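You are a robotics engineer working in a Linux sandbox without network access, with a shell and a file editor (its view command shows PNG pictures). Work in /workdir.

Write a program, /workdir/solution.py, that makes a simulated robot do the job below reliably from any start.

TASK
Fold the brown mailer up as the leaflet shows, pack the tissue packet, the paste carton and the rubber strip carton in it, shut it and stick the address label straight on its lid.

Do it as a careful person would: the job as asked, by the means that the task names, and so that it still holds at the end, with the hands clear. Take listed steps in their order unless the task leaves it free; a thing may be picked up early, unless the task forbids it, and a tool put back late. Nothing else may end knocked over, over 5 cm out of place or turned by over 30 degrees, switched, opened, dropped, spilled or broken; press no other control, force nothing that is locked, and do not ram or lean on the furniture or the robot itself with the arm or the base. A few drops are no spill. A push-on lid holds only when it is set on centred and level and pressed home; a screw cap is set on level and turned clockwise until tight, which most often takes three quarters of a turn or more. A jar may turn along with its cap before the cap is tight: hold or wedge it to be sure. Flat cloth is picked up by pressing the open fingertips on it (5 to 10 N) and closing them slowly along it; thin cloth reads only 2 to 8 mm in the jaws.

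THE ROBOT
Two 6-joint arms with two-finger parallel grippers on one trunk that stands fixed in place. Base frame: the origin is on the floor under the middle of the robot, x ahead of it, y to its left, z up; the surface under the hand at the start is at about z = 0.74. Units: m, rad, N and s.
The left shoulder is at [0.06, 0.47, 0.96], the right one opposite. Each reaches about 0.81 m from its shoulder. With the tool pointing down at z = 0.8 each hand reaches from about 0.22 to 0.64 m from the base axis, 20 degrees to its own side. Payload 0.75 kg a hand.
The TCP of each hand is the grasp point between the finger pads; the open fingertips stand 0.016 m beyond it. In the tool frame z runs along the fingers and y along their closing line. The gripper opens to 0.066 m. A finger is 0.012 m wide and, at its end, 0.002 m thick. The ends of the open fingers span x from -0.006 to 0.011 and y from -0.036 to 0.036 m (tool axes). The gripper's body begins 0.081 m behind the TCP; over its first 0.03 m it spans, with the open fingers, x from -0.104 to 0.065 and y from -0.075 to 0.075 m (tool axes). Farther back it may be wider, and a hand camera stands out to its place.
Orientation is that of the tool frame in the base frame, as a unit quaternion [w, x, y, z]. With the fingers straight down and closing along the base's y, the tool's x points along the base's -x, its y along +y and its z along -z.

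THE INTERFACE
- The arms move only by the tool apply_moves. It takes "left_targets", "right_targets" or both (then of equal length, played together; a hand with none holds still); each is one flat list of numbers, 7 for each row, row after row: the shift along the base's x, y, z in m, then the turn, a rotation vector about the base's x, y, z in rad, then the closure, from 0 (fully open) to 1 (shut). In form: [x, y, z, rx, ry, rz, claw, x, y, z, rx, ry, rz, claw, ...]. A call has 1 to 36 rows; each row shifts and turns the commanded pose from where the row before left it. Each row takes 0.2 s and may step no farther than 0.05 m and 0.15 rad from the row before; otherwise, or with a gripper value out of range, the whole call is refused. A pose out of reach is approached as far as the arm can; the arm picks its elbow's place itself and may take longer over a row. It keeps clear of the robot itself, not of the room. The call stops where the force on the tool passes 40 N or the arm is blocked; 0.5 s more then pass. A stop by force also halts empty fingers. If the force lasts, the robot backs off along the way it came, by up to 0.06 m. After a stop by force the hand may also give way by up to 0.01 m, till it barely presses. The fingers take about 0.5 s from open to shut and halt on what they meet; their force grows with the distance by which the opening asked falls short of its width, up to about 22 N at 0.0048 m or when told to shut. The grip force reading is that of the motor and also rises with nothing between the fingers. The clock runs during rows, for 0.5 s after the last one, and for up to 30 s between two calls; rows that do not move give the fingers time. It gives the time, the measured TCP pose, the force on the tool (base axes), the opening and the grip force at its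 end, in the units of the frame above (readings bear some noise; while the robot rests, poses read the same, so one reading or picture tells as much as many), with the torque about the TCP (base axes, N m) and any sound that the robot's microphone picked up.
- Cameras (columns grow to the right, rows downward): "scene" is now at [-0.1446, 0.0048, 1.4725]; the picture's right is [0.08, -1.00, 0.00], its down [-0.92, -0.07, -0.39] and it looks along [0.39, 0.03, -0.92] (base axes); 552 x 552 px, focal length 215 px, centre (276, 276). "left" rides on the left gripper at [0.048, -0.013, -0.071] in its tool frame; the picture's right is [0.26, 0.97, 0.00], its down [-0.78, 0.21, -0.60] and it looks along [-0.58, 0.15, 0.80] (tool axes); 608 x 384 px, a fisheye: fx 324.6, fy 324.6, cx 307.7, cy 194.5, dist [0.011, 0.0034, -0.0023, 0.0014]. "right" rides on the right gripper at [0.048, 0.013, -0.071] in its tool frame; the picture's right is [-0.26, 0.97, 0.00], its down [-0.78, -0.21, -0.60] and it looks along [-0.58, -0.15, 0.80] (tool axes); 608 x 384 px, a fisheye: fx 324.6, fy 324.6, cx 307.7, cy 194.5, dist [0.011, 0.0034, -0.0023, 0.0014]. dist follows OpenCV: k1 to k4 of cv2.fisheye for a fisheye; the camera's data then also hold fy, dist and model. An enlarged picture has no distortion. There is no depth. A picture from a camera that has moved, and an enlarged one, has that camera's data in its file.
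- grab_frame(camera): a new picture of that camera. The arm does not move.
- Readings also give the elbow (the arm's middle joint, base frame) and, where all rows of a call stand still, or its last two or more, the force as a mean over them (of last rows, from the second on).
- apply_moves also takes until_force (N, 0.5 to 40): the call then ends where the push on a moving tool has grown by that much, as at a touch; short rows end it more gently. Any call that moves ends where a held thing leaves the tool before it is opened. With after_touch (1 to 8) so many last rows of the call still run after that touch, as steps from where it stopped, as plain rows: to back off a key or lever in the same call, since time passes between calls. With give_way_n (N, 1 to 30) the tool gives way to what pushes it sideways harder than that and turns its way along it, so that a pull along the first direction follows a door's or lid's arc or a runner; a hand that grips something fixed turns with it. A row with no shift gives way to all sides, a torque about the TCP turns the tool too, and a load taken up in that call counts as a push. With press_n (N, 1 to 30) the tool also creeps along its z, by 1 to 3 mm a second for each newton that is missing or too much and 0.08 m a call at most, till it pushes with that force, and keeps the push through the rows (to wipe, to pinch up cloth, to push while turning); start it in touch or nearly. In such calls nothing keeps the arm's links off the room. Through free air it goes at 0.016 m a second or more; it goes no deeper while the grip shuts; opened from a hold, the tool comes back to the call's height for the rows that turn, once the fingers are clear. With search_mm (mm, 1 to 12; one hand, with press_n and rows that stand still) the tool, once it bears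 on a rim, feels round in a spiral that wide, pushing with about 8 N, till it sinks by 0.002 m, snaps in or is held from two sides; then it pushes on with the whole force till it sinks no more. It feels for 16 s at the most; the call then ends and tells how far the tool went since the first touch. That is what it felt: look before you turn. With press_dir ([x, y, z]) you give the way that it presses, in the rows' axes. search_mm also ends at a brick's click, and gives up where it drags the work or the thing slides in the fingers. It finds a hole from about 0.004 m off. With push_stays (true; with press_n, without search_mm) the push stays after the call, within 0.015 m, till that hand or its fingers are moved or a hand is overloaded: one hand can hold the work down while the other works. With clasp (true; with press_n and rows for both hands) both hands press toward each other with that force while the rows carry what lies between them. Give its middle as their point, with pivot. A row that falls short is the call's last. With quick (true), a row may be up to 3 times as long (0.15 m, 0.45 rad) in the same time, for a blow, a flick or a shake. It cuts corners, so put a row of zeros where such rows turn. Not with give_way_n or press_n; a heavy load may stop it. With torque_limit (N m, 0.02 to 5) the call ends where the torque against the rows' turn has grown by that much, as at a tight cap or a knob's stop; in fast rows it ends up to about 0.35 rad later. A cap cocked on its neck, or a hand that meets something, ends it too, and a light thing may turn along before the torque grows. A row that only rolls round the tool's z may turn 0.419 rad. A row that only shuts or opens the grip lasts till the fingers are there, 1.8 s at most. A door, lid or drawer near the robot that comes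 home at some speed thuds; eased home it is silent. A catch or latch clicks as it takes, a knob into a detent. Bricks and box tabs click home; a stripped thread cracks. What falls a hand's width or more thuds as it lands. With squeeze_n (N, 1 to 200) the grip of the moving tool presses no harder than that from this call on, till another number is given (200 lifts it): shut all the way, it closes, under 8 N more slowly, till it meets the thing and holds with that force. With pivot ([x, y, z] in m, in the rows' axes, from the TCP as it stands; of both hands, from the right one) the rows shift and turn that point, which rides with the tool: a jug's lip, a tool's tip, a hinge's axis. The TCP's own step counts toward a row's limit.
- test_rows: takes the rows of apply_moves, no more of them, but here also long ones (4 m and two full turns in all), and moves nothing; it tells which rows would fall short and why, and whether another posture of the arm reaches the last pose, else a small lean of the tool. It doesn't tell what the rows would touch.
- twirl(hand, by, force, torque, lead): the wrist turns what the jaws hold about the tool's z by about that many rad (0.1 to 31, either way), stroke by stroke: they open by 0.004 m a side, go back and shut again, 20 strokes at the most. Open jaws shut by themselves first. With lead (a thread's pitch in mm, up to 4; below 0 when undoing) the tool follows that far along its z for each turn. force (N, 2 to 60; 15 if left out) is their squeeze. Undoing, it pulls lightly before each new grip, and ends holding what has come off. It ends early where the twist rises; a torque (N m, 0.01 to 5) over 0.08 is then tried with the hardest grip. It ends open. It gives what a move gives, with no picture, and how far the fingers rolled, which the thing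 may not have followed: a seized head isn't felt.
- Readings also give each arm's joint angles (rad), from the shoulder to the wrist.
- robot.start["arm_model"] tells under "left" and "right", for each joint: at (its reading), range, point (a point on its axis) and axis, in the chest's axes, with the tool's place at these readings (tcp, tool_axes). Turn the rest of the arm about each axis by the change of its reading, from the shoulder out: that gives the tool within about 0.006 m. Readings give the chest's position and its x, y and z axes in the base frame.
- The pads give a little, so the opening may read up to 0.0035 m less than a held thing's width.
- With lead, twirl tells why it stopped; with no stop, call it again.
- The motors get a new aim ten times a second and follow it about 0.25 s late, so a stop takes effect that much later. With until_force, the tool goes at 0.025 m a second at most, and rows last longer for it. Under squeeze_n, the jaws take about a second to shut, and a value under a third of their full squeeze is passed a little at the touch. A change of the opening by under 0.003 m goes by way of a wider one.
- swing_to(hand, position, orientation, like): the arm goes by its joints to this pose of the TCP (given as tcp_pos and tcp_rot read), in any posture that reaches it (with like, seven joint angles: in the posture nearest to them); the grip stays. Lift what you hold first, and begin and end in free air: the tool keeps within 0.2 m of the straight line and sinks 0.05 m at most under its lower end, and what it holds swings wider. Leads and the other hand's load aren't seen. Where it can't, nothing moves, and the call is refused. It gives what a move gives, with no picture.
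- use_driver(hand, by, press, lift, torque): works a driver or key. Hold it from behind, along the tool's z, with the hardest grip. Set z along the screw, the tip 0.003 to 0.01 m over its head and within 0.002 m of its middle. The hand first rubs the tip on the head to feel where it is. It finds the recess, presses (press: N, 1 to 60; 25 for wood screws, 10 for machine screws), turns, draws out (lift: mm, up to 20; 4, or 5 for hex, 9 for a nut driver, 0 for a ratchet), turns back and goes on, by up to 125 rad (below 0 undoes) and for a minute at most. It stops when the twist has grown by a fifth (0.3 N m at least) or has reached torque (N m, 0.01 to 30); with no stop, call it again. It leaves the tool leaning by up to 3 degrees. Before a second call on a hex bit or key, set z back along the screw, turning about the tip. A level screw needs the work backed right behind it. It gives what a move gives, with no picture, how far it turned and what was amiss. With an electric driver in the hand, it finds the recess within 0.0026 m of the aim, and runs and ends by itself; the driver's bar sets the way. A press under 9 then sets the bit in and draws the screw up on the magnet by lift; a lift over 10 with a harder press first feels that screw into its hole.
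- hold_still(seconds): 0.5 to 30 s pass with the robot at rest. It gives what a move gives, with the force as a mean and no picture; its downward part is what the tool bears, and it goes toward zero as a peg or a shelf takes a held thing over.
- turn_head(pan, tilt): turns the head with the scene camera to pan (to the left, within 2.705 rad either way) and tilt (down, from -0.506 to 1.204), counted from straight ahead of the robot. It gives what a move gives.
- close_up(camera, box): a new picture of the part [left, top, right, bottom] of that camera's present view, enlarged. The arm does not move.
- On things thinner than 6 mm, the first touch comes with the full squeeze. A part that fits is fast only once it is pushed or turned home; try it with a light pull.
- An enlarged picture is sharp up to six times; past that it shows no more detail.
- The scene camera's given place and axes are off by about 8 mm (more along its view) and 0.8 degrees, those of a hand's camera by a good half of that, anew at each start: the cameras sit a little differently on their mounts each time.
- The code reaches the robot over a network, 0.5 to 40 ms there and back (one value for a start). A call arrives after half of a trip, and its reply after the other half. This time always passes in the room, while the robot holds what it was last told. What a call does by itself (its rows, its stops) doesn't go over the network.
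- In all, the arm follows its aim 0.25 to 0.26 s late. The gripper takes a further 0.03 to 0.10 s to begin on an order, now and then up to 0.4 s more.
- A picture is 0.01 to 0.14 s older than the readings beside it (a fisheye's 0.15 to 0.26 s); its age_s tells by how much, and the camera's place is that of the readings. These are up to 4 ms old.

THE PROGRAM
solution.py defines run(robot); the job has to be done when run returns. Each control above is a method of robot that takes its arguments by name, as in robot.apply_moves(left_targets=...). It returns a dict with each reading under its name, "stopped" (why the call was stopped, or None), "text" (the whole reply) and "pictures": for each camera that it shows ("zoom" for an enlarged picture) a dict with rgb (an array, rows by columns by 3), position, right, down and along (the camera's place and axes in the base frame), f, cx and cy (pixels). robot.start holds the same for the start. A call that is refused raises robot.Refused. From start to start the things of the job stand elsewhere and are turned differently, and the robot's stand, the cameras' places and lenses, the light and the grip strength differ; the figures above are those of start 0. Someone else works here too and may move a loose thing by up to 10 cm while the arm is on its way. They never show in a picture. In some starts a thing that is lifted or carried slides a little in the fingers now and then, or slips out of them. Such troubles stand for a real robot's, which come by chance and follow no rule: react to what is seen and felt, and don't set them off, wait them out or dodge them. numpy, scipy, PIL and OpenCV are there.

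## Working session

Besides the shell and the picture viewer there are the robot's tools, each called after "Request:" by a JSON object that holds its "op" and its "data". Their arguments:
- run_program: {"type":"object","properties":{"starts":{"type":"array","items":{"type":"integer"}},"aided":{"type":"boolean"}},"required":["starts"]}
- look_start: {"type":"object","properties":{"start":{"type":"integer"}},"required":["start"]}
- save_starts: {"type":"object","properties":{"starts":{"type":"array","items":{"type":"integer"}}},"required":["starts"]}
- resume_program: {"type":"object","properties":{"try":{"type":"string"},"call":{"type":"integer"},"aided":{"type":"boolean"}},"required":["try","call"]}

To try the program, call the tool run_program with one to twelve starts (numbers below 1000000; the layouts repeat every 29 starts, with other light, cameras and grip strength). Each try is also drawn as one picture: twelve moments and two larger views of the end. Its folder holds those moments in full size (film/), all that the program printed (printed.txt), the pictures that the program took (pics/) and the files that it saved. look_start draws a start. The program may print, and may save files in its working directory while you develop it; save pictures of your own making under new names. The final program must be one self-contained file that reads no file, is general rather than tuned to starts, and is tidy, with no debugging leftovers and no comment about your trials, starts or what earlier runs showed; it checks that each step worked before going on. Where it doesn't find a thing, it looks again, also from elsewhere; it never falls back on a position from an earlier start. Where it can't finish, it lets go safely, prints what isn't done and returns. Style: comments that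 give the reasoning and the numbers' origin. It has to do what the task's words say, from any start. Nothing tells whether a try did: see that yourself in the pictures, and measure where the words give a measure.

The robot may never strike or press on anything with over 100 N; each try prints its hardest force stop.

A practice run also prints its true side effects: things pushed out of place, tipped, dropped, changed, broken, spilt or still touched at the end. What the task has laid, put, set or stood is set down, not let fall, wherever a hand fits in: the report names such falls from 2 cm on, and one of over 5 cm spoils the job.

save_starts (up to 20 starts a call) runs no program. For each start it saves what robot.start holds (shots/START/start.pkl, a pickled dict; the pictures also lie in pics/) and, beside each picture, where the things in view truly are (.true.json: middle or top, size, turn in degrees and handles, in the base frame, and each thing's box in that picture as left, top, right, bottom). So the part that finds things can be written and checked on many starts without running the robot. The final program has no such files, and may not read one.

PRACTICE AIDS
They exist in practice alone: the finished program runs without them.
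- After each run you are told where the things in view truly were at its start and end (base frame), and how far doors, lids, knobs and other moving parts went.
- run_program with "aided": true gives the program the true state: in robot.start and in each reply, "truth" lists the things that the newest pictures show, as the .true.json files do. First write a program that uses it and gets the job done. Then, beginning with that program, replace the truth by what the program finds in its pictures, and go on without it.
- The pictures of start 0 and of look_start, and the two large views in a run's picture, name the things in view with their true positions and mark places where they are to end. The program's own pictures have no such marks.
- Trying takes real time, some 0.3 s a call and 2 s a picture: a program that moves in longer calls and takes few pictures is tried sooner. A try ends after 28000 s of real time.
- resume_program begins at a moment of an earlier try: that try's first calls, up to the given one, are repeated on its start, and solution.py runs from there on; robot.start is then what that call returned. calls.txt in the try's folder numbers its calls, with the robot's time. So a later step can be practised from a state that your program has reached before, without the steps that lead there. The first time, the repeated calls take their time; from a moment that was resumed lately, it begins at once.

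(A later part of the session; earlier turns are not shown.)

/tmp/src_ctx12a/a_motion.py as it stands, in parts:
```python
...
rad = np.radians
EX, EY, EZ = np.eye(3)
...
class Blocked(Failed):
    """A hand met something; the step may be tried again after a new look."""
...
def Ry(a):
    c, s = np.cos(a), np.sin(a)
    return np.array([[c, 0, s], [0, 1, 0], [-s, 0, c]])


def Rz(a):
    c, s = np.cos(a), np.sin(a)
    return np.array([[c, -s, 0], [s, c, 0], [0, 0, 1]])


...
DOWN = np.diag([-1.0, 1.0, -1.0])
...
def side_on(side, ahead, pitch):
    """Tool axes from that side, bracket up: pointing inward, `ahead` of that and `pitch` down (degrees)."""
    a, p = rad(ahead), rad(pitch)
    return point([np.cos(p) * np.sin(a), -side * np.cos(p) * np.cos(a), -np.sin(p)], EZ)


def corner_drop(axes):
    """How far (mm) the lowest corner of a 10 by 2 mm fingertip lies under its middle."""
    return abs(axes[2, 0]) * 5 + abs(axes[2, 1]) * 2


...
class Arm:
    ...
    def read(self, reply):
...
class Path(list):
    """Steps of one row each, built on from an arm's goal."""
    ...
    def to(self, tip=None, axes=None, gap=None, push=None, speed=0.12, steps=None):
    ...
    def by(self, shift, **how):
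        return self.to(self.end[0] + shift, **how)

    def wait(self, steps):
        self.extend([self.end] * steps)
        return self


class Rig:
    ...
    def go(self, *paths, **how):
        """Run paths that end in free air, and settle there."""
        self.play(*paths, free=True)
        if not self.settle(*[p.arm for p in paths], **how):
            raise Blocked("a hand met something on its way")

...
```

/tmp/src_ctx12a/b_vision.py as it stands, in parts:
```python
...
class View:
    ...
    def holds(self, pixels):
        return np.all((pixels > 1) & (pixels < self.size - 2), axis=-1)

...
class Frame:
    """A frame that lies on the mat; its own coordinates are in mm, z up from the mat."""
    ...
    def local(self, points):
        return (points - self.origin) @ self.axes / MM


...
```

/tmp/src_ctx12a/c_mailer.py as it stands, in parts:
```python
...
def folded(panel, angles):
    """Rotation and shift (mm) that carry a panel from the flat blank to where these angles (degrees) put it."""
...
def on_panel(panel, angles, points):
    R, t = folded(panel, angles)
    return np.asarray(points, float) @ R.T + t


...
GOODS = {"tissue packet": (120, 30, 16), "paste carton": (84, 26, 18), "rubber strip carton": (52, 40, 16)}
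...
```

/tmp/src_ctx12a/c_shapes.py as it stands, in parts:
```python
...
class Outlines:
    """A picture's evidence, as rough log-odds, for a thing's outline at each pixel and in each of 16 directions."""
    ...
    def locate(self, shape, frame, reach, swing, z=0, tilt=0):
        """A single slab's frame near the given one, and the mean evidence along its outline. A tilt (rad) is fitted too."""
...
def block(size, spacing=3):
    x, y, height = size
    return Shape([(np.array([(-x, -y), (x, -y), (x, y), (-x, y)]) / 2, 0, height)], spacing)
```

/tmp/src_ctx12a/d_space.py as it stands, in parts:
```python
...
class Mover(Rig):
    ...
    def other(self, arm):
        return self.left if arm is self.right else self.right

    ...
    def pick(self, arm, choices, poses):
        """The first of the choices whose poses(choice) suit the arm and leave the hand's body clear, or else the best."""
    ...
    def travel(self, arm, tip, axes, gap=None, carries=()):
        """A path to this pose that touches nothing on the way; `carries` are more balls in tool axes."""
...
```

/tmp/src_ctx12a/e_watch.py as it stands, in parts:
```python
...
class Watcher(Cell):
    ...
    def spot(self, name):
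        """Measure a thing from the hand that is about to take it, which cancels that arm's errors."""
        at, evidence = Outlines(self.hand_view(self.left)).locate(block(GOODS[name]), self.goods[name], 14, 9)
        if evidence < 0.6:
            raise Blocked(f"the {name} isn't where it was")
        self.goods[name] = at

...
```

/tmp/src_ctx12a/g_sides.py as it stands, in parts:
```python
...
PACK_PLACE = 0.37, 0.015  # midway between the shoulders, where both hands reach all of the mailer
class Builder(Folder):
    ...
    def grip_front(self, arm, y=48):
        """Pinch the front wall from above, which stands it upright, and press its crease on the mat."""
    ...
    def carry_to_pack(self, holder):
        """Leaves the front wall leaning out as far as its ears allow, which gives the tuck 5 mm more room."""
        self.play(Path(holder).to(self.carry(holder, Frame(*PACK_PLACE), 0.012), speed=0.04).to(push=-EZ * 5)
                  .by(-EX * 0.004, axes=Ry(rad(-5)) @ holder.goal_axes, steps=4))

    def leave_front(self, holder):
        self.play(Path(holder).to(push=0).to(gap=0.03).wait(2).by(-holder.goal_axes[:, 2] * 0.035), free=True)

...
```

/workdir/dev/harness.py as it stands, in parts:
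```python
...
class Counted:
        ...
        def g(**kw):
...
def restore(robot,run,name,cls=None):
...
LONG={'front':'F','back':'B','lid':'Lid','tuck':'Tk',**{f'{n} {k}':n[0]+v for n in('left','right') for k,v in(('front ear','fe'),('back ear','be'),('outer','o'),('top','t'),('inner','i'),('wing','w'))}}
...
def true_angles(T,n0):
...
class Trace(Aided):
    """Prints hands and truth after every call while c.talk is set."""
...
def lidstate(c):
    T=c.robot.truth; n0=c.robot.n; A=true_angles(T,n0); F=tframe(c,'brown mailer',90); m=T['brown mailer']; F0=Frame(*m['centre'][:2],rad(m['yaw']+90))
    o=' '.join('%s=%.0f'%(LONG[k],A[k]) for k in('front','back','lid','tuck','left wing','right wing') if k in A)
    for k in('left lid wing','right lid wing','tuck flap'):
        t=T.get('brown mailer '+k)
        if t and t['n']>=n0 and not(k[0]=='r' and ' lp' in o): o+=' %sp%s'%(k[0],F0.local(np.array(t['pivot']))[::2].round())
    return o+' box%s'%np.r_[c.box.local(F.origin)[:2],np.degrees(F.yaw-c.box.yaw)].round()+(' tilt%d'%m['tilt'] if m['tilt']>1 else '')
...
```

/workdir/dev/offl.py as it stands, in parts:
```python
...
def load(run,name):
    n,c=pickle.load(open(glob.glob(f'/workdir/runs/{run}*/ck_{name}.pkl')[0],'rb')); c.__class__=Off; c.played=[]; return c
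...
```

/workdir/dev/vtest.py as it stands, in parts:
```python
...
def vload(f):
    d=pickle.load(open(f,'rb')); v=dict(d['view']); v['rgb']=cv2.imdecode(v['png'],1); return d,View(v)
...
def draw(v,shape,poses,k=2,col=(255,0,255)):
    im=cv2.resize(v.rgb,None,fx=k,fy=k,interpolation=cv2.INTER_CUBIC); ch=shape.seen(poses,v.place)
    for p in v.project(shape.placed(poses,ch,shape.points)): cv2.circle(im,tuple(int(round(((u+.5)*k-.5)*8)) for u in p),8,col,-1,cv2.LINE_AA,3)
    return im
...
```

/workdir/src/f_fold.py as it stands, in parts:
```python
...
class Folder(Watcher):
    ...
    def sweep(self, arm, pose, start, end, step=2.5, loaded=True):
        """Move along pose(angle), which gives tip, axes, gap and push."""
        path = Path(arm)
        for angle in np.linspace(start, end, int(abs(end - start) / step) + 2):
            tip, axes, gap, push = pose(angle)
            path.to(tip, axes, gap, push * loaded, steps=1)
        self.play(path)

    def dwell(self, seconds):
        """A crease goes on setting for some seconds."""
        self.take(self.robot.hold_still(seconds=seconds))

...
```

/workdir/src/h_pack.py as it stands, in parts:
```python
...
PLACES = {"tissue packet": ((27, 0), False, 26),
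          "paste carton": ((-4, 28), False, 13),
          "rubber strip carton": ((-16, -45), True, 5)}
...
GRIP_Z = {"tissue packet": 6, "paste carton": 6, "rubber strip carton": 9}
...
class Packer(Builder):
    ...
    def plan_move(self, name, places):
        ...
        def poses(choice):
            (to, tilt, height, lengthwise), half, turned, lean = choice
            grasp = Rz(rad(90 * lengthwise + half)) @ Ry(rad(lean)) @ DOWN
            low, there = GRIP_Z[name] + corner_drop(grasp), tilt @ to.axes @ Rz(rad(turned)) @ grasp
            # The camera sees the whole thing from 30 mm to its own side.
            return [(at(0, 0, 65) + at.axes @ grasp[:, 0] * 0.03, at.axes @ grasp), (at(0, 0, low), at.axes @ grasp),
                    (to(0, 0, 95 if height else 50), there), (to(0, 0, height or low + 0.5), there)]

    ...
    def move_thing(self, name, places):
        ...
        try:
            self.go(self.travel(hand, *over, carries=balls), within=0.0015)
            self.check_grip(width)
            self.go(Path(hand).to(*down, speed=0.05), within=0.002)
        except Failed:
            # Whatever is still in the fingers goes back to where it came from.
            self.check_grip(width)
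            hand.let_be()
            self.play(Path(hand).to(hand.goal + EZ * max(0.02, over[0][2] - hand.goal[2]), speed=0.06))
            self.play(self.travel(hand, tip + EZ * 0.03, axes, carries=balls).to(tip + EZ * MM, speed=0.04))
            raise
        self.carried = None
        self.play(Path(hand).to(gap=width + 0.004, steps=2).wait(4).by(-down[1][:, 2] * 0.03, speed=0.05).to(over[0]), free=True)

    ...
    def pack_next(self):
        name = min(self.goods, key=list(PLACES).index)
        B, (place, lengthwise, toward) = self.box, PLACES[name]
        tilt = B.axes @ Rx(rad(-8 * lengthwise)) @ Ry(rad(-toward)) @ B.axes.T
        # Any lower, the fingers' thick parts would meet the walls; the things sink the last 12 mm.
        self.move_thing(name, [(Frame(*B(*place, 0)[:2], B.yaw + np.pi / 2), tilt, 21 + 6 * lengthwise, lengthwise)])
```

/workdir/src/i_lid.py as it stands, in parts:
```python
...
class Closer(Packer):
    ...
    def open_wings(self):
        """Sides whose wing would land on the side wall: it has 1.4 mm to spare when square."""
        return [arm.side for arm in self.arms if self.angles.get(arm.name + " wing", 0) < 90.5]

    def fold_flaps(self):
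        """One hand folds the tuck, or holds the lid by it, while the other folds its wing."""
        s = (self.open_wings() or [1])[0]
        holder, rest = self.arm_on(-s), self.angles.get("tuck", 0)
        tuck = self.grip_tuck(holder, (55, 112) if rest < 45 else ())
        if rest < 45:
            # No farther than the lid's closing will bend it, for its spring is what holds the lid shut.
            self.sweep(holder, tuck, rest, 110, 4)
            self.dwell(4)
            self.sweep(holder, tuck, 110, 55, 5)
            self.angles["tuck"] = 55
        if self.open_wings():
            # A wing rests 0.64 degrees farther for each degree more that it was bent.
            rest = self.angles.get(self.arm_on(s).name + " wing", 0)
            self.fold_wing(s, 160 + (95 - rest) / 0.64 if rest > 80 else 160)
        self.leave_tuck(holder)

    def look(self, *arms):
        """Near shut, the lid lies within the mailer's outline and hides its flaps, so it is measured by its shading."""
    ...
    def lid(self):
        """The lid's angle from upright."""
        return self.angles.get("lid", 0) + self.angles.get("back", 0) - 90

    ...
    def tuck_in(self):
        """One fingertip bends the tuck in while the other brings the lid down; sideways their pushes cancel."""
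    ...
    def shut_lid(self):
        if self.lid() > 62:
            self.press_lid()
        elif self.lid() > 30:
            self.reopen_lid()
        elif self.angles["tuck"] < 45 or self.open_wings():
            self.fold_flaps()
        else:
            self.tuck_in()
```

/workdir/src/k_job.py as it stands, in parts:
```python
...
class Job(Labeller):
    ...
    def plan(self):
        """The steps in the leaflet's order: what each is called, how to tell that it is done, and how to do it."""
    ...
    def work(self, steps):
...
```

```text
truly, at the start (base frame, m): brown mailer middle [0.298, 0.025, 0.75], turned -90.0 degrees; tissue packet middle [0.362, 0.434, 0.757], turned 128.0 degrees; brown mailer inside top [0.302, 0.025, 0.752], turned -90.0 degrees; paste carton middle [0.486, 0.202, 0.758], turned 145.0 degrees; rubber strip carton middle [0.403, 0.21, 0.757], turned -101.0 degrees; address label middle [0.37, -0.295, 0.824], turned -90.0 degrees; brown mailer left inner wall middle [0.298, 0.211, 0.75], turned to -0.0 degrees (shut 90.0, open 0.0); brown mailer left wall top middle [0.298, 0.18, 0.75], turned to -0.0 degrees (shut 90.0, open 0.0); brown mailer left outer wall middle [0.298, 0.148, 0.75], turned to 0.0 degrees (shut 90.0, open 0.0); brown mailer left back ear middle [0.373, 0.135, 0.75], turned to 0.0 degrees (shut 90.0, open 0.0); brown mailer left lid wing middle [0.449, 0.128, 0.75], turned to 0.0 degrees (shut 90.0, open 0.0); brown mailer left front ear middle [0.223, 0.135, 0.75], turned to -0.0 degrees (shut 90.0, open 0.0); brown mailer back wall middle [0.375, 0.025, 0.75], turned to -0.0 degrees (shut 90.0, open 0.0); packing board middle [0.37, 0.025, 0.744], turned -90.0 degrees; brown mailer right outer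 wall middle [0.298, -0.098, 0.75], turned to 0.0 degrees (shut 90.0, open 0.0); brown mailer right front ear middle [0.223, -0.085, 0.75], turned to -0.0 degrees (shut 90.0, open 0.0)
truly, at the end (base frame, m): brown mailer middle [0.371, 0.017, 0.75], turned -94.0 degrees; rubber strip carton middle [0.35, -0.028, 0.76], turned -93.0 degrees; address label middle [0.373, -0.003, 0.808], turned -92.0 degrees; bare wing panel middle [0.339, -0.595, 0.753], turned 90.0 degrees; label feeder middle [0.431, -0.295, 0.786], turned -90.0 degrees; bare tail panel middle [0.34, -0.67, 0.753], turned -90.0 degrees; ring weight middle [0.47, -0.61, 0.75], turned -90.0 degrees; brown mailer left wall top middle [0.377, 0.107, 0.809], turned to 79.6 degrees (shut 90.0, open 0.0); ring weight middle [0.535, -0.61, 0.75], turned -90.0 degrees; brown mailer left front ear middle [0.346, 0.109, 0.781], turned to 89.4 degrees (shut 90.0, open 0.0); bare wing panel middle [0.339, -0.75, 0.753], turned -90.0 degrees; brown mailer left outer wall middle [0.377, 0.11, 0.78], turned to 89.6 degrees (shut 90.0, open 0.0); brown mailer left inner wall middle [0.376, 0.103, 0.782], turned to 99.6 degrees (shut 90.0, open 0.0); brown mailer left lid wing middle [0.377, 0.096, 0.785], turned to 95.4 degrees (shut 90.0, open 0.0); brown mailer right wall top middle [0.365, -0.073, 0.809], turned to 86.4 degrees (shut 90.0, open 0.0); brown mailer right front ear middle [0.334, -0.071, 0.781], turned to 89.3 degrees (shut 90.0, open 0.0)
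truly, parts that move: brown mailer left inner wall turns from 90 (shut) to 0 (open) degrees: -0 at the start, -0 to 108.6 on the way, 99.6 at the end; brown mailer left wall top turns from 90 (shut) to 0 (open) degrees: -0 at the start, -0 to 81.8 on the way, 79.6 at the end; brown mailer left outer wall turns from 90 (shut) to 0 (open) degrees: 0 at the start, 0 to 90.5 on the way, 89.6 at the end; brown mailer left back ear turns from 90 (shut) to 0 (open) degrees: 0 at the start, -22.5 to 143.5 on the way, 89.4 at the end; brown mailer left lid wing turns from 90 (shut) to 0 (open) degrees: 0 at the start, -2.1 to 162.1 on the way, 95.4 at the end; brown mailer left front ear turns from 90 (shut) to 0 (open) degrees: -0 at the start, -11.4 to 156.1 on the way, 89.4 at the end; brown mailer back wall turns from 90 (shut) to 0 (open) degrees: -0 at the start, -0 to 146 on the way, 91.3 at the end; brown mailer right outer wall turns from 90 (shut) to 0 (open) degrees: 0 at the start, -0.3 to 90.4 on the way, 89.5 at the end
blank [294.6 25.1] [8, 6] [80, 80]
 L39 F=7/-1 lfe=8/-0 (294 25 -0)  
 L60 lfe=12/-0 (294 25 -0)  
 L82 lfe=12/-0 (294 25 -0)  
<aside 88> L110 lfe=13/-0 lw=17 (294 23 -1)  
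 L132 B=46 (391 24 0)  
 L149 B=85 (388 27 0)  
<back 151> L174 F=87 B=74 lfe=-11 rfe=-13 (390 25 0)  
<walls 176> L180  (390 25 0)  
 L191 lfe=93 (390 26 -0)  
 L203 lbe=84 (390 26 -0)  
 L208  (392 26 -0)  
 L218 rfe=96 (392 26 -0)  
 L230 B=70 rbe=91 (392 27 -0)  
<ears 232> L247 lo=47 (395 23 -0)  
   STOP 254 row 32 (left hand): the held thing left the tool; the comma
     in ['roll_side', 'fold_side'] l[6 88 21] w12 F[7 -11 -4]
   SOUND 258 heard: click
 L263 B=82 lo=89 (396 24 -1)  
<left 265>   STOP 271 row 31 (right hand): the force on the tool passed its limit
     in ['raise_side', 'fold_side'] r[-20 -187 41] w65 F[-1 2 -2]
folding the right side wall: stopped in row 31 (right hand): the force on the tool passed its limit at 40 N
 L278  (394 26 0)  
 L295 rfe=87 ro=41 (395 28 0)  
   SOUND 305 heard: click
 L313 F=92 B=91 lw=-2 ro=89 (371 15 0)  
<right 315>    END CLEARANCE 326 left -0.009
 L333 B=87 (370 15 0)  
packing the goods: the paste carton isn't where it was
 L344  (370 15 0)  
 L367 F=84 (368 16 1)  
 L389  (368 15 1)  
   t[29.9 3.3]89/0 p[-1.7 30.8]91/0 r[-16.8 -45]91/0
<packed 393> L412 Tk=51 lw=96 (372 17 3)  q0.67
 L429 rw=95 (376 21 1)  q0.66
<flaps 431> L448 Lid=89 Tk=89 (367 17 -4)  
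   F=81 lw=95 lp[1 57] box[1 0 0]
<shut 452>   off addres [-3.3 -1.2] -2
   white z94 [-1 -18.1] -2.5
 L502  (366 16 -4)  
   white z61 [2.7 -19.7] 1.6
   F=81 lw=95 lp[1 57] box[1 1 0]
<label 507>The mailer is folded, packed, shut and labelled.

start 28: the program ran to its end; ended at 1225 s after 450 calls; force stops 0; side effects: none; picture: runs/091_start28/film.png
truly, at the start (base frame, m): brown mailer middle [0.336, 0.067, 0.75], turned -91.0 degrees; tissue packet middle [0.54, 0.387, 0.757], turned -78.0 degrees; brown mailer inside top [0.34, 0.067, 0.752], turned -91.0 degrees; paste carton middle [0.324, 0.354, 0.758], turned -11.0 degrees; rubber strip carton middle [0.467, 0.293, 0.757], turned -129.0 degrees; address label middle [0.404, -0.254, 0.824], turned -91.0 degrees; brown mailer right outer wall middle [0.334, -0.055, 0.75], turned to 0.0 degrees (shut 90.0, open 0.0); brown mailer right back ear middle [0.409, -0.044, 0.75], turned to 0.0 degrees (shut 90.0, open 0.0); brown mailer right wall top middle [0.334, -0.087, 0.75], turned to -0.0 degrees (shut 90.0, open 0.0); brown mailer back wall middle [0.413, 0.066, 0.75], turned to -0.0 degrees (shut 90.0, open 0.0); brown mailer right front ear middle [0.26, -0.042, 0.75], turned to -0.0 degrees (shut 90.0, open 0.0); packing board middle [0.408, 0.066, 0.744], turned -91.0 degrees; brown mailer front wall middle [0.26, 0.068, 0.75], turned to 0.0 degrees (shut 90.0, open 0.0); brown mailer right inner wall middle [0.333, -0.119, 0.75], turned to -0.0 degrees (shut 90.0, open 0.0); brown mailer right lid wing middle [0.486, -0.038, 0.75], turned to 0.0 degrees (shut 90.0, open 0.0); brown mailer lid middle [0.488, 0.065, 0.75], turned to -0.0 degrees (shut 90.0, open 0.0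)
truly, at the end (base frame, m): brown mailer middle [0.374, 0.023, 0.75], turned -88.0 degrees; rubber strip carton middle [0.355, -0.023, 0.76], turned 92.0 degrees; address label middle [0.379, 0.002, 0.809], turned -87.0 degrees; bare wing panel middle [0.389, -0.545, 0.753], turned 90.0 degrees; bare tail panel middle [0.39, -0.62, 0.753], turned -90.0 degrees; label feeder middle [0.465, -0.254, 0.786], turned -91.0 degrees; ring weight middle [0.52, -0.56, 0.75], turned -90.0 degrees; bare wing panel middle [0.389, -0.7, 0.753], turned -90.0 degrees; brown mailer left wall top middle [0.371, 0.114, 0.809], turned to 79.9 degrees (shut 90.0, open 0.0); ring weight middle [0.52, -0.625, 0.75], turned -90.0 degrees; brown mailer left front ear middle [0.34, 0.113, 0.781], turned to 89.3 degrees (shut 90.0, open 0.0); brown mailer left outer wall middle [0.371, 0.117, 0.78], turned to 89.6 degrees (shut 90.0, open 0.0); brown mailer left inner wall middle [0.371, 0.11, 0.782], turned to 99.3 degrees (shut 90.0, open 0.0); brown mailer left lid wing middle [0.373, 0.103, 0.785], turned to 95.6 degrees (shut 90.0, open 0.0); ring weight middle [0.585, -0.56, 0.75], turned -90.0 degrees; brown mailer right wall top middle [0.376, -0.067, 0.809], turned to 86.6 degrees (shut 90.0, open 0.0)
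truly, parts that move: brown mailer right outer wall turns from 90 (shut) to 0 (open) degrees: 0 at the start, -3 to 90.4 on the way, 89.5 at the end; brown mailer right back ear turns from 90 (shut) to 0 (open) degrees: 0 at the start, -1.2 to 147.5 on the way, 89.4 at the end; brown mailer right wall top turns from 90 (shut) to 0 (open) degrees: -0 at the start, -0 to 86.6 on the way, 86.6 at the end; brown mailer back wall turns from 90 (shut) to 0 (open) degrees: -0 at the start, -0 to 143 on the way, 91.3 at the end; brown mailer right front ear turns from 90 (shut) to 0 (open) degrees: -0 at the start, -27 to 154.9 on the way, 89.6 at the end; brown mailer front wall turns from 90 (shut) to 0 (open) degrees: 0 at the start, 0 to 146 on the way, 82.1 at the end; brown mailer right inner wall turns from 90 (shut) to 0 (open) degrees: -0 at the start, -0 to 108.2 on the way, 92.7 at the end; brown mailer right lid wing turns from 90 (shut) to 0 (open) degrees: 0 at the start, -2.8 to 162.5 on the way, 95.3 at the end
blank [338.3 68.3] [8, 8] [80, 80]
 L39  (338 68 -0)  
 L57  (338 68 -0)  
<aside 63> L85 lfe=7/0 lw=12 (339 68 -0)  
 L107 B=47 lw=11/18 (389 68 4)  
 L123 B=82 (379 65 6)  
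<back 125> L148 F=88 B=73 lfe=-13 rfe=-13 (381 65 6)  
<walls 150> L158 F=95 (388 68 3)  
 L168 lfe=92 (391 70 3)  
 L180 F=88 B=78 lbe=83 lw=20 (394 72 4)  
 L187 F=93 (394 71 2)  
 L198 rfe=87 (395 70 2)  
 L210 F=87 B=71 rbe=87 (397 71 4)  
<ears 212> L225 lo=47 (396 67 -0)  
   STOP 232 row 32 (left hand): the held thing left the tool; the comma
     in ['roll_side', 'fold_side'] l[9 90 21] w13 F[4 -5 -1]
   SOUND 236 heard: click
 L241 B=83 lo=89 (397 69 -0)  
<left 243> L256 lw=15 rfe=92 ro=46 (397 71 1)  
   STOP 264 row 32 (right hand): the held thing left the tool; the comm
     in ['roll_side', 'fold_side'] r[8 -90 24] w12 F[5 14 -3]
   SOUND 268 heard: click
 L276 F=91 B=91 lw=-2 ro=89 (369 18 0)  
<right 278>    END CLEARANCE 288 left -0.009
 L296  (371 17 1)  
 L315 F=84 (370 17 1)  
 L335  (370 17 1)  
   t[30.9 -1.4]89/0 p[-0.8 26]89/0 r[-15.7 -46.8]90/0
<packed 339> L357 Tk=51 lw=96 (374 25 3)  
 L372 rw=96 (375 25 2)  
<flaps 374> L388 Lid=93 Tk=86 (375 25 2)  
   F=82 lw=96 lp[1 57] box[0 0 -1]
<shut 392>   off addres [-3.1 0.1] -1
   white z94 [-2.7 -16.5] -1.8
 L445  (375 25 2)  
   white z61 [3.8 -22.5] 1.4
   F=82 lw=96 lp[2 57] box[1 -1 0]
<label 450>The mailer is folded, packed, shut and labelled.
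```

```bash
cd /workdir
cat src/g_sides.py | sed -n 95,203p; sed -n 1,152p src/d_space.py | grep -n "def \|BULK\|balls" | head -40
```

```text
        """Leaves the front wall leaning out as far as its ears allow, which gives the tuck 5 mm more room."""
        self.play(Path(holder).to(self.carry(holder, Frame(*PACK_PLACE), 0.012), speed=0.04).to(push=-EZ * 5)
                  .by(-EX * 0.004, axes=Ry(rad(-5)) @ holder.goal_axes, steps=4))

    def leave_front(self, holder):
        self.play(Path(holder).to(push=0).to(gap=0.03).wait(2).by(-holder.goal_axes[:, 2] * 0.035), free=True)

    def raise_side(self, s, holder, to):
        """The holder lifts the mailer, so that a finger gets under the side flap's end, and sets it down at `to`."""
        held, B, hand = self.carry(holder, to, 0.033), to, self.arm_on(s)

        def lift(turned):
            axes = B.axes @ leaning(s, np.interp(turned, [15, 60], [20, 11]), np.interp(turned, [15, 90], [2, 15]))
            at, push = self.on_flap(s, turned)
            return B(at) - finger(axes, OPENING, EY * s), axes, OPENING, B.axes @ push

        beside = lambda turned, out, up: lift(turned)[0] + B.axes @ [0, out * s * MM, up * MM]
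        self.go(self.travel(hand, beside(9, 31, 45), lift(9)[1], OPENING).to(beside(9, 30, 12), speed=0.06)
                .to(beside(9, 25, -2), speed=0.04), within=0.002)
        self.play(Path(hand).to(lift(9)[0], steps=8), Path(holder).wait(5).to(held, steps=6).to(push=-EZ * 7))
        self.sweep(hand, lift, 9, 96, 4)
        self.dwell(2)
        self.sweep(hand, lift, 96, 36, 8, loaded=False)
        self.play(Path(hand).to(beside(36, 14, 10)).to(beside(36, 14, 50)), free=True)
        self.angles[hand.name + " outer"] = 48

    def over_flap(self, s, turned):
        """The hand's pose with one finger turning the side flap, while the other backs the outer wall."""
        # The hand leans toward the robot as it sinks, which keeps its camera off the lid.
        B, out = self.box, np.interp(turned, [175, 240, 268], [21, -2, 5])
        axes = B.axes @ leaning(s, out, np.interp(turned, [170, 212], [12, 32]))
        at, push = self.on_flap(s, turned)
        gap = max(0, np.interp(turned, [160, 180], [100, 95.5]) - at[1] * s) / np.cos(rad(out)) * MM * (turned > 100)
        return B(at) - finger(axes, gap, -EY * s), axes, gap, B.axes @ push

    def astride_flap(self, s, angle):
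        """The open hand astride a flap that has sprung back curled, one finger behind its outer wall."""
        B, outer = self.box, self.arm_on(s).name + " outer"
        axes = B.axes @ leaning(s, np.interp(angle, [35, 90], [50, 21]), 14)
        return B(on_panel(outer, {outer: angle}, [-4, 133 * s, -2.5])) - finger(axes, OPENING, EY * s), axes, OPENING, np.zeros(3)

    def roll_side(self, s):
        """Roll the flap over the ears and down their inside."""
        B, hand = self.box, self.arm_on(s)
        roll, start = lambda turned: self.over_flap(s, turned), self.angles[hand.name + " outer"] - 20
        if self.angles[hand.name + " top"] + self.angles[hand.name + " inner"] < 45:
            tip, axes = roll(start)[:2]
            self.go(self.travel(hand, tip + B.axes @ [0, 0.022 * s, 0.04], axes, 0).by(B.axes @ [0, -0.012 * s, -0.035]).to(tip), within=0.003)
        else:
            tip, axes = self.astride_flap(s, start + 8)[:2]
            self.go(self.travel(hand, tip - axes[:, 2] * 0.05, axes, OPENING), within=0.003)
            self.play(Path(hand).to(tip, speed=0.06))
            self.sweep(hand, lambda angle: self.astride_flap(s, angle), start + 8, 90, 4)
            start = 185
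            self.play(Path(hand).to(*roll(start), speed=0.04))
        self.sweep(hand, roll, start, 268, 4)

    def seat_tab(self, s):
        """Pinch the double wall. Tilting the shut jaws shears its inner half up or down, and so works the tab into its slot."""
        hand = self.arm_on(s)
        tilt = lambda out: self.box.axes @ leaning(s, out, 32)
        self.play(Path(hand).to(gap=0).wait(3))
        for _ in range(3):
            # 9.6 mm is the finished wall's thickness; while it is thicker, the tab is stuck on the floor short of its slot.
            if hand.width > 0.011:
                at = hand.pose()[0]
                self.play(Path(hand).to(at, gap=hand.width + 0.002, push=0).wait(2).to(np.r_[at[:2], MAT_Z + 0.012], tilt(-5), steps=4).wait(1)
                          .to(gap=0).wait(4).to(axes=tilt(6), steps=5).wait(2))
        if not self.clicked:
            self.play(Path(hand).to(hand.pose()[0], push=-EZ * 8).to(axes=tilt(-12), steps=8).wait(2))
        # The rolling may have shifted the mailer; the wall is where the fingers are.
        at = hand.pose()[0]
        B = self.box = Frame(*self.box(0, self.box.local(at)[1] - 89.5 * s, 0)[:2], self.box.yaw)
        self.angles.update({f"{hand.name} {part}": 90 for part in ("outer", "top", "inner")})
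        self.play(Path(hand).to(at, push=0).to(gap=0.03).to(B(5, 89.5 * s, 22), tilt(0)).to(B(-12, 89.5 * s, 72)), free=True)

    def press_side(self, s):
        """A tab that hasn't clicked is held up by the back ear; a press on the wall's top pulls that ear down."""
        B, hand = self.box, self.arm_on(s)
        for y in (87, 85, 89):
            if not self.clicked:
                self.go(Path(hand).to(B(0, y * s, 70), B.axes @ leaning(s, 8, 22), 0))
                self.play(Path(hand).to(B(0, y * s, 62), speed=0.02).to(push=-EZ * 12).wait(3))
                self.let_go(hand, 0.01)

    def fold_side(self, s):
        hand, holder = self.arm_on(s), self.arm_on(-s)
        self.grip_front(holder)
        # With the left flap out of the way, the mailer can be set farther from the feeder.
        y = self.box.origin[1] if s > 0 else max(self.blank.origin[1], PACK_PLACE[1])
        if self.angles.get(hand.name + " outer", 0) < 30:
            self.raise_side(s, holder, Frame(WORK_X + 0.005, y))
        self.look(hand)
        if self.angles[hand.name + " outer"] < 30:
            raise Blocked("the flap didn't rise")
        if self.angles["back"] < 84:
            self.stand_back(hand)
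        self.clicked = False
        try:
            self.roll_side(s)
            self.seat_tab(s)
            self.press_side(s)
        finally:
            self.locked[s] |= self.clicked
        self.park(hand)
        if all(self.locked.values()):
            self.carry_to_pack(holder)
        self.leave_front(holder)
        self.park(holder)
5:def hand_balls(side, gap):
7:    balls = [(x, s * (gap / MM / 2 + y), z, r) for s in (1, -1) for x, y, z, r in (
9:    balls += [(-2, y, -86, 20) for y in range(-60, 61, 20)] + [(0, 0, z, 34) for z in (-145, -175, -205)]
10:    balls += [(-14, 0, -112, 32), (-52, 0, -122, 22), (-88, 0, -117, 33), (52, -13 * side, -82, 14), (32, -13 * side, -86, 10)]
11:    return np.array(balls) * MM
14:def arm_balls(side, q, balls):
17:    return np.r_[tcp + balls[:, :3] @ R.T, forearm], np.r_[balls[:, 3], [0.036] * 6]
23:    def __init__(self, slabs, balls):
24:        self.balls = balls
28:    def clearance(self, centres, radii):
32:        other = np.linalg.norm(centres - self.balls[0][:, None], axis=-1) - self.balls[1][:, None]
39:    def __init__(self, robot):
50:    def other(self, arm):
53:    def room(self, arm, mailer=True):
69:        return Room(slabs, arm_balls(other.side, other.q + other.offset, hand_balls(other.side, other.gap)))
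71:    def leeway(self, arm, tip, axes, gap):
74:        return -1 if q is None else self.room(arm).clearance(*arm_balls(arm.side, q + arm.offset, hand_balls(arm.side, gap)))
76:    def pick(self, arm, choices, poses):
78:        room, body, best = self.room(arm), hand_balls(arm.side, 0)[10:], (-np.inf, None)
84:                    # The balls stand some 4 mm proud of the hand.
85:                    rating = min(rating, 0.3 + 25 * room.clearance(*arm_balls(arm.side, arm.joints(tip, axes) + arm.offset, body)))
92:    def route(self, arm, start, end, balls):
95:        clearance = lambda q: room.clearance(*arm_balls(arm.side, q + arm.offset, balls))
99:        def clear(a, b):
129:    def travel(self, arm, tip, axes, gap=None, carries=()):
130:        """A path to this pose that touches nothing on the way; `carries` are more balls in tool axes."""
135:        way = self.route(arm, arm.goal_q, end, np.array([*hand_balls(arm.side, max(gap, arm.gap)), *carries]))
147:    def park(self, *arms):
```

```bash
cd /workdir; cat > /tmp/v8.py <<'EOF'
exec(open('/workdir/dev/vtest.py').read().split("if __name__")[0])
ims=[]
for f in sorted(glob.glob('/workdir/runs/091_start*/d_*_spot.pkl')):
    d,v=vload(f); k=d['name']; t=d['truth'][k]; F=Frame(*(np.array(t['centre'][:2])+d['off']),rad(t['yaw'])); g=Frame(*d['goods'][k])
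    if 'paste' not in k and '_start8' not in f: continue
    o=Outlines(v); at,ev=o.locate(block(GOODS[k]),g,14,9)
    if ev<0.85 or '_start8' in f:
        print(f[18:-9],k[0],'%.2f'%ev,F.local(at.origin)[:2],'%.0f'%((np.degrees(at.yaw-F.yaw)+90)%180-90),F.local(g.origin)[:2])
        if ev<0.6 and len(ims)<2 and (not ims or '_start18' in f): ims.append(draw(v,block(GOODS[k]),(at.axes[None],at(0,0,0)[None]),1))
cv2.imwrite('/workdir/my/a.png',np.hstack(ims)[...,::-1])
EOF
python3 /tmp/v8.py
```

```text
start14/d_266 p 0.38 [-0.4 1.9] -1 [-3.5 2.4]
start14/d_277 p 0.46 [-4.3 1.7] -0 [-3.6 2.3]
start14/d_288 p 0.43 [-0.8 1.6] -0 [-3.1 2.3]
start14/d_299 p 0.47 [-4.8 1.4] -0 [-3.5 2.4]
start14/d_311 p 0.49 [-4.7 1.4] -0 [-3.5 2.3]
start14/d_322 p 0.42 [-1 1.6] -0 [-3.4 2.4]
start15/d_047 p 0.69 [-0.2 0] -0 [-0.3 0]
start18/d_047 p 0.76 [-1.8 1.5] -2 [-1.8 1.4]
start18/d_340 p -0.58 [10.5 64.1] -7 [3.9 66.7]
start18/d_351 p 0.84 [-1.3 2.7] -1 [-1.3 2.6]
start8/d_047 t 1.24 [0 -5.9] -1 [0 -5.9]
start8/d_068 r 1.07 [1.2 -3.6] -1 [1.1 -3.6]
start8/d_285 t 1.11 [3.1 -3.9] -1 [3.1 -3.9]
start8/d_301 t 1.25 [4.3 -2.9] -1 [4.3 -2.9]
start8/d_319 p 1.10 [3.1 3.7] -1 [3.1 3.7]
start8/d_341 r 1.16 [5.3 -0.1] -1 [5.3 0]
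```

View /workdir/my/a.png

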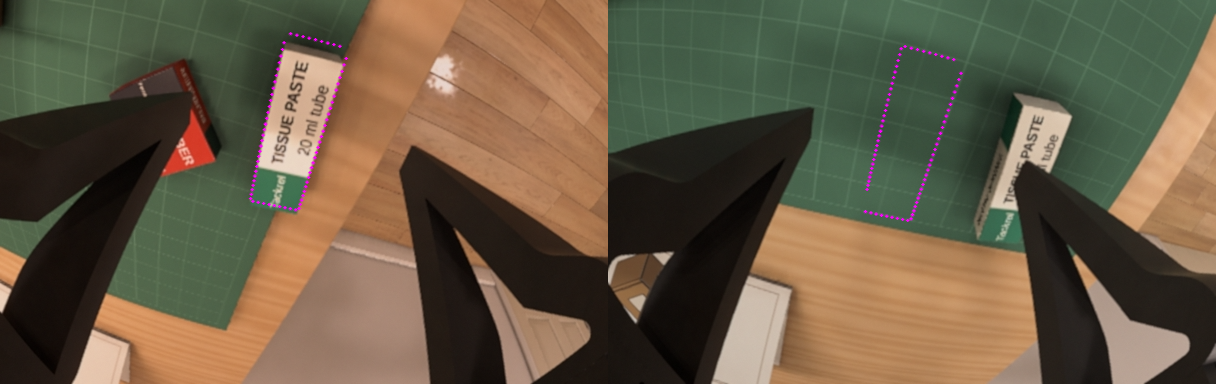

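```bash
cd /workdir; sed -n 1,95p src/g_sides.py; sed -n 76,91p src/d_space.py
```

```text
# ---------------------------------------------------------------- ears and side walls

PACK_PLACE = 0.37, 0.015  # midway between the shoulders, where both hands reach all of the mailer


class Builder(Folder):

    def arm_on(self, s):
        return self.left if s > 0 else self.right

    def fold_ear(self, s, wall):
        """Push an ear round its crease with the shut fingertips, low down, where the soft wall gives least."""
        B, hand, ear, k = self.box, self.arm_on(s), f"{self.arm_on(s).name} {wall} ear", 1 if wall == "back" else -1

        def pose(angle, first, last, roll):
            R, t = folded(ear, {wall: self.angles[wall], ear: angle})
            pitch = np.interp(angle, [60, 140], [first, last])
            axes = B.axes @ side_on(s, np.interp(angle, [90, 160], [0, min(0, 8 * k)]), pitch) @ Rz(rad(roll * s))
            behind = 2 + 3 * abs(np.sin(rad(angle)))
            return B(R @ [k * 69, 121 * s, -behind] + t), axes, 0, B.axes @ R @ EZ * np.clip((angle - rest) / 8, 0, 2)

        # The back wall isn't held and gives way by some degrees.
        rest, top = self.angles.get(ear, 0), 153 if wall == "front" else 160
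        how = self.pick(hand, [(first, last, roll) for roll in (0, -10, -20) for first in (42, 50) for last in (32, 27, 38)],
                        lambda c: [pose(angle, *c) for angle in (rest - 28, 60, 100, top)])
        push = lambda angle: pose(angle, *how)
        tip, axes = push(rest - 28)[:2]
        # It comes in from farther behind, so as not to meet the ear end on.
        self.go(self.travel(hand, tip - axes[:, 2] * 0.035 + B.axes @ EX * k * 0.014, axes, 0).wait(1).to(tip, speed=0.06), within=0.002)
        self.sweep(hand, push, rest - 28, top, 5)
        self.dwell(5)
        self.sweep(hand, push, top, 72, 10, loaded=False)
        self.angles[ear] = 86
        self.play(Path(hand).by(-axes[:, 2] * 0.015), free=True)

    def open_ears(self, s):
        return [wall for wall in ("front", "back") if self.angles.get(f"{self.arm_on(s).name} {wall} ear", 0) < 74]

    def fold_ears(self, s):
        """The holding hand first sets the mailer square, for folding the walls has turned it."""
        holder, square = self.arm_on(-s), Frame(WORK_X + 0.005, self.blank.origin[1])
        self.grip_front(holder)
        if abs(self.box.yaw) > 0.04 or np.linalg.norm(self.box.origin - square.origin) > 0.012:
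            self.play(Path(holder).to(self.carry(holder, square, 0.012), speed=0.04).to(push=-EZ * 7))
        for wall in self.open_ears(s):
            self.look(self.arm_on(s))
            self.angles["front"] = 90
            self.fold_ear(s, wall)
        self.leave_front(holder)
        self.park(holder)

    def grip_front(self, arm, y=48):
        """Pinch the front wall from above, which stands it upright, and press its crease on the mat."""
        B, s = self.box, arm.side
        tip = B(-48, y * s, 44)
        axes = self.pick(arm, [B.axes @ leaning(s, out, 0, 90) for out in (34, 28, 40, 22)], lambda R: [(tip, R)])
        back = B.axes @ EX * MM * min(0, self.angles["front"] - 88) * 0.4
        self.go(self.travel(arm, tip + back - axes[:, 2] * 0.03, axes, 0.045).to(tip + back), within=0.002)
        self.play(Path(arm).to(gap=0.003, speed=0.06, steps=5).to(gap=0).wait(2).to(tip, push=-EZ * 7, steps=4))
        self.angles["front"] = 90
        # The wall is now where the fingers are.
        arm.goal = arm.pose()[0]
        self.box = Frame(*B(B.local(arm.goal)[0] + 47.5, 0, 0)[:2], B.yaw)

    def stand_back(self, arm):
        """Push the lid from behind: a back wall that leans out holds its ears too high for the side wall."""
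        B, s, rest = self.box, arm.side, self.angles["back"]
        behind = lambda angle, up=0: B(on_panel("back", {"back": angle}, [232, 45 * s, -5]) + EZ * up)
        axes = self.pick(arm, [B.axes @ leaning(s, out, toward) for toward in (0, 10, 20) for out in (25, 38, 15, 50)],
                         lambda R: [(behind(rest - 12, 40), R), (behind(104), R)])
        self.go(self.travel(arm, behind(rest - 12, 40), axes, 0).to(behind(rest - 12)), within=0.004)
        self.play(Path(arm).to(behind(88), speed=0.08).to(behind(104), speed=0.04).wait(10).to(behind(80), speed=0.08).by(EZ * 0.04))
        self.angles["back"] = 84

    def on_flap(self, s, turned):
        """Where a fingertip bears on the side flap when that has turned so far in all, and its push."""
        outer, top, inner = (f"{self.arm_on(s).name} {part}" for part in ("outer", "top", "inner"))
        # The creases give one after the other: the one with the longest lever first.
        first, second = min(turned, 90), np.interp(turned, [90, 105, 192], [0, 8, 90])
        R, t = folded(inner, {outer: first, top: second, inner: turned - first - second})
        return (R @ [np.interp(turned, [40, 200], [-24, 5]), np.interp(turned, [200, 238, 268], [194, 206, 202]) * s, 0] + t,
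                R @ EZ * np.interp(turned, [90, 100, 225, 245], [1, 2.3, 2.3, 0]) + EZ * np.interp(turned, [240, 255], [0, 2]))

    def carry(self, holder, to, height):
        """Lift the mailer by its front wall and take it over frame `to`; gives the hand's place for setting it down."""
        held, axes = to(self.box.local(holder.goal)), to.axes @ self.box.axes.T @ holder.goal_axes
        self.play(Path(holder).to(push=0).by(EZ * height, speed=0.05).to(held + EZ * height, axes, speed=0.05), free=True)
        self.settle(holder, within=0.002)
        self.box = to
        return held

    def carry_to_pack(self, holder):
        """Leaves the front wall leaning out as far as its ears allow, which gives the tuck 5 mm more room."""
    def pick(self, arm, choices, poses):
        """The first of the choices whose poses(choice) suit the arm and leave the hand's body clear, or else the best."""
        room, body, best = self.room(arm), hand_balls(arm.side, 0)[10:], (-np.inf, None)
        for choice in choices:
            rating = 0.35
            for tip, axes, *_ in poses(choice):
                rating = min(rating, arm.ease(tip, axes))
                if rating > 0:
                    # The balls stand some 4 mm proud of the hand.
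                    rating = min(rating, 0.3 + 25 * room.clearance(*arm_balls(arm.side, arm.joints(tip, axes) + arm.offset, body)))
            if rating >= 0.35:
                return choice
            if rating > best[0]:
                best = rating, choice
        return best[1]
```

```bash
cd /workdir; cat > /tmp/v9.py <<'EOF'
exec(open('/workdir/dev/vtest.py').read().split("if __name__")[0])
for r,ns in (('3',(266,282,298,316,334,401-4,418,435,453)),('11',(370,391)),('0',(423,)),('5',(373,)),('8',(395,)),('18',(430,)),('28',(373,))):
    for n in ns:
        f=glob.glob(f'/workdir/runs/091_start{r}/d_{n}_look.pkl')
        if not f: continue
        d=pickle.load(open(f[0],'rb')); T=d['truth']; n0=d['n0']; A=true_angles(T,n0); m=T['brown mailer']; F=Frame(*m['centre'][:2],rad(m['yaw']+90)); a=d['angles']; o=''
        for k in('left lid wing','right lid wing'):
            t=T.get('brown mailer '+k)
            if t and t['n']>=n0: o+=' %s%.0f piv%s'%(k[0],t['now'],F.local(np.array(t['pivot']))[::2].round())
        print(r,n,'seen B%.0f L%.0f T%.0f piv%s'%(a['back'],a['lid'],a['tuck'],on_panel('lid',a,[151,82,1.3])[::2].round()),'| true',' '.join('%s=%.0f'%(LONG[k],A[k]) for k in('back','lid','tuck','left back ear','right back ear') if k in A),o)
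EOF
python3 /tmp/v9.py; sed -n 282,290p runs/091_start3/calls.txt
```

```text
3 266 seen B72 L-2 T6 piv[82 99] | true   l16 piv[82 98]
3 282 seen B73 L-2 T5 piv[80 100] | true B=73 Lid=-1 rbe=90  r0 piv[79 99]
3 298 seen B69 L-1 T6 piv[85 98] | true   l26 piv[84 97]
3 316 seen B68 L-0 T7 piv[86 98] | true B=69 Lid=0 lbe=89  l26 piv[83 97]
3 334 seen B71 L15 T5 piv[69 102] | true B=70 lbe=90  l19 piv[69 100]
3 397 seen B70 L15 T5 piv[71 101] | true B=71 lbe=90  l20 piv[71 100]
3 418 seen B70 L14 T53 piv[71 101] | true B=70 lbe=90  l94 piv[70 100]
3 435 seen B72 L15 T49 piv[68 102] | true B=71 lbe=90  l94 piv[68 100]
3 453 seen B70 L15 T55 piv[71 101] | true B=70 lbe=90  l94 piv[70 100]
11 370 seen B80 L-0 T71 piv[66 103] | true B=80 lbe=89  l97 piv[65 102]
11 391 seen B80 L14 T66 piv[54 104] | true B=81 lbe=89  l97 piv[53 103]
0 423 seen B89 L-3 T53 piv[52 105] | true   l93 piv[51 104]
5 373 seen B87 L-5 T56 piv[57 104] | true B=86 lbe=89  l94 piv[56 103] r93 piv[57 103]
8 395 seen B88 L-4 T51 piv[54 105] | true B=86 lbe=89  l94 piv[55 104]
18 430 seen B88 L-4 T53 piv[54 105] | true   l96 piv[54 104]
28 373 seen B90 L-3 T50 piv[51 105] | true   l96 piv[51 104]
282 770.1 s grab_frame
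283 775.1 s apply_moves
284 782.2 s apply_moves
285 788.4 s apply_moves
286 789.7 s apply_moves
287 797.4 s apply_moves
288 804.0 s apply_moves
289 805.1 s apply_moves
290 806.5 s apply_moves
```

```bash
cd /workdir; cat > /tmp/ed.py <<'EOF'
def edit(f,*pairs):
    f='/workdir/'+f; s=open(f).read()
    for a,b in zip(pairs[::2],pairs[1::2]):
        assert s.count(a)==1,(s.count(a),a)
        s=s.replace(a,b)
    open(f,'w').write(s)
EOF
python3 - <<'EOF'
exec(open('/tmp/ed.py').read())
edit('src/e_watch.py','''        if evidence < 0.6:
            raise Blocked(f"the {name} isn't where it was")''','''        # Bare mat gives less than 0, a green carton at the mat's edge 0.4.
        if evidence < 0.2:
            raise Blocked(f"the {name} isn't where it was")''')
edit('src/h_pack.py','''            low, there = GRIP_Z[name] + corner_drop(grasp), tilt @ to.axes @ Rz(rad(turned)) @ grasp
''','''            # In the mailer the hand has no room to lean across its length; a thing that was taken so is put in tilted.
            there = tilt @ to.axes @ Rz(rad(turned + 90 * lengthwise + half)) @ Ry(rad(0 if height and lengthwise else lean)) @ DOWN
            low = GRIP_Z[name] + corner_drop(grasp)
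            # It goes in along the hand's own slant, which keeps its rail off the tuck's edge.
            down, slant = to(0, 0, height or low + 0.5), tilt @ EZ * (0.08 if height else 0.044)
''','''(at(0, 0, low), at.axes @ grasp),
                    (to(0, 0, 95 if height else 50), there), (to(0, 0, height or low + 0.5), there)]''','''(at(0, 0, low), at.axes @ grasp),
                    (down + slant, there), (down, there)]''',
'''            self.play(Path(hand).to(hand.goal + EZ * max(0.02, over[0][2] - hand.goal[2]), speed=0.06))
''','''            self.play(Path(hand).to(over[0] if np.linalg.norm(hand.goal - down[0]) < 0.08 else hand.goal + EZ * 0.02, speed=0.06))
''',
'''.wait(4).by(-down[1][:, 2] * 0.03, speed=0.05).to(over[0]), free=True)''','''.wait(4).to(over[0], speed=0.07), free=True)''',
'''        name = min(self.goods, key=list(PLACES).index)
''','''        if self.set_right():
            return
        name = min(self.goods, key=list(PLACES).index)
''')
edit('src/g_sides.py','''        y = self.box.origin[1] if s > 0 else max(self.blank.origin[1], PACK_PLACE[1])
''','''        # It needs that most where it has been drawn forward, past the feeder's low peeling plate to its reel.
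        y = self.box.origin[1] if s > 0 else max(self.blank.origin[1] + 0.025 * (self.blank.origin[0] < 0.32), PACK_PLACE[1])
''','''for out in (34, 28, 40, 22)]''','''for out in (34, 28, 40, 22, 46)]''',
'''    def on_flap(self, s, turned):''','''    def force_back(self, arm):
        """Push the back wall itself upright, where its ears rub too hard for a push on the lid."""
        B, s, rest = self.box, arm.side, self.angles["back"]

        def pose(angle, ahead, pitch):
            R, t = folded("back", {"back": angle})
            return B(R @ [94, 62 * s, -3] + t), B.axes @ side_on(s, ahead, pitch), 0, B.axes @ R @ EZ * np.interp(angle, [rest, rest + 8], [0, 5])

        how = self.pick(arm, [(ahead, pitch) for ahead in (-30, -20, -10) for pitch in (30, 38)], lambda c: [pose(a, *c) for a in (rest - 16, 92)])
        tip, axes = pose(rest - 16, *how)[:2]
        self.go(self.travel(arm, tip - axes[:, 2] * 0.03, axes, 0).to(tip), within=0.003)
        self.sweep(arm, lambda angle: pose(angle, *how), rest - 16, 92, 2)
        self.dwell(2)
        self.angles["back"] = 87
        self.play(Path(arm).to(push=0).by(B.axes @ EX * 0.012).by(-axes[:, 2] * 0.03), free=True)

    def set_right(self):
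        """If a mishap has shifted the open mailer or pushed its back wall out, put that right; True if so."""
        shifted = abs(self.box.yaw) > 0.1 or np.linalg.norm(self.box.origin[:2] - PACK_PLACE) > 0.025
        if not shifted and self.angles["back"] > 82:
            return False
        holder = self.left if self.box.yaw < 0 else self.right
        self.grip_front(holder)
        self.carry_to_pack(holder)
        if self.angles["back"] <= 82:
            self.force_back(self.other(holder))
        self.leave_front(holder)
        return True

    def on_flap(self, s, turned):''',
'''        if self.angles["back"] < 84:
            self.stand_back(hand)
''','''        for push in (self.stand_back, self.force_back):
            if self.angles["back"] < (84 if push == self.stand_back else 78):
                push(hand)
                self.look(hand)
''')
edit('src/i_lid.py','''        s = (self.open_wings() or [1])[0]
''','''        if self.set_right():
            return
        s = (self.open_wings() or [1])[0]
''','''        else:
            self.tuck_in()''','''        elif not self.set_right():
            self.tuck_in()''')
EOF
cat > dev/e1.py <<'EOF'
class T(Trace):
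    def stand_back(c,a): c.talk=1; c.pics=('scene',); Trace.stand_back(c,a)
    def seat_tab(c,s):
        c.talk=0; c.pics=(); Trace.seat_tab(c,s)
    def play(c,*p,**k):
        if c.talk and not k.get('free') and len(p)==1 and len(p[0])>14:
            q=p[0]
            for i in range(0,len(q),12):
                r=Path(q.arm); r.extend(q[i:i+12]); r.end=r[-1]; Trace.play(c,r); print('      ',lidstate(c))
        else: Trace.play(c,*p,**k)
def run(robot):
    c=restore(robot,'091_start3','ears',T); c.robot.strict=False; c.work(c.plan()[6:7])
    c.pics=(); c.grip_front(c.left); c.talk=1; c.force_back(c.right); c.talk=0; c.leave_front(c.left); c.look()
EOF
./build.sh dev/e1.py
```

```text
(no output)
```

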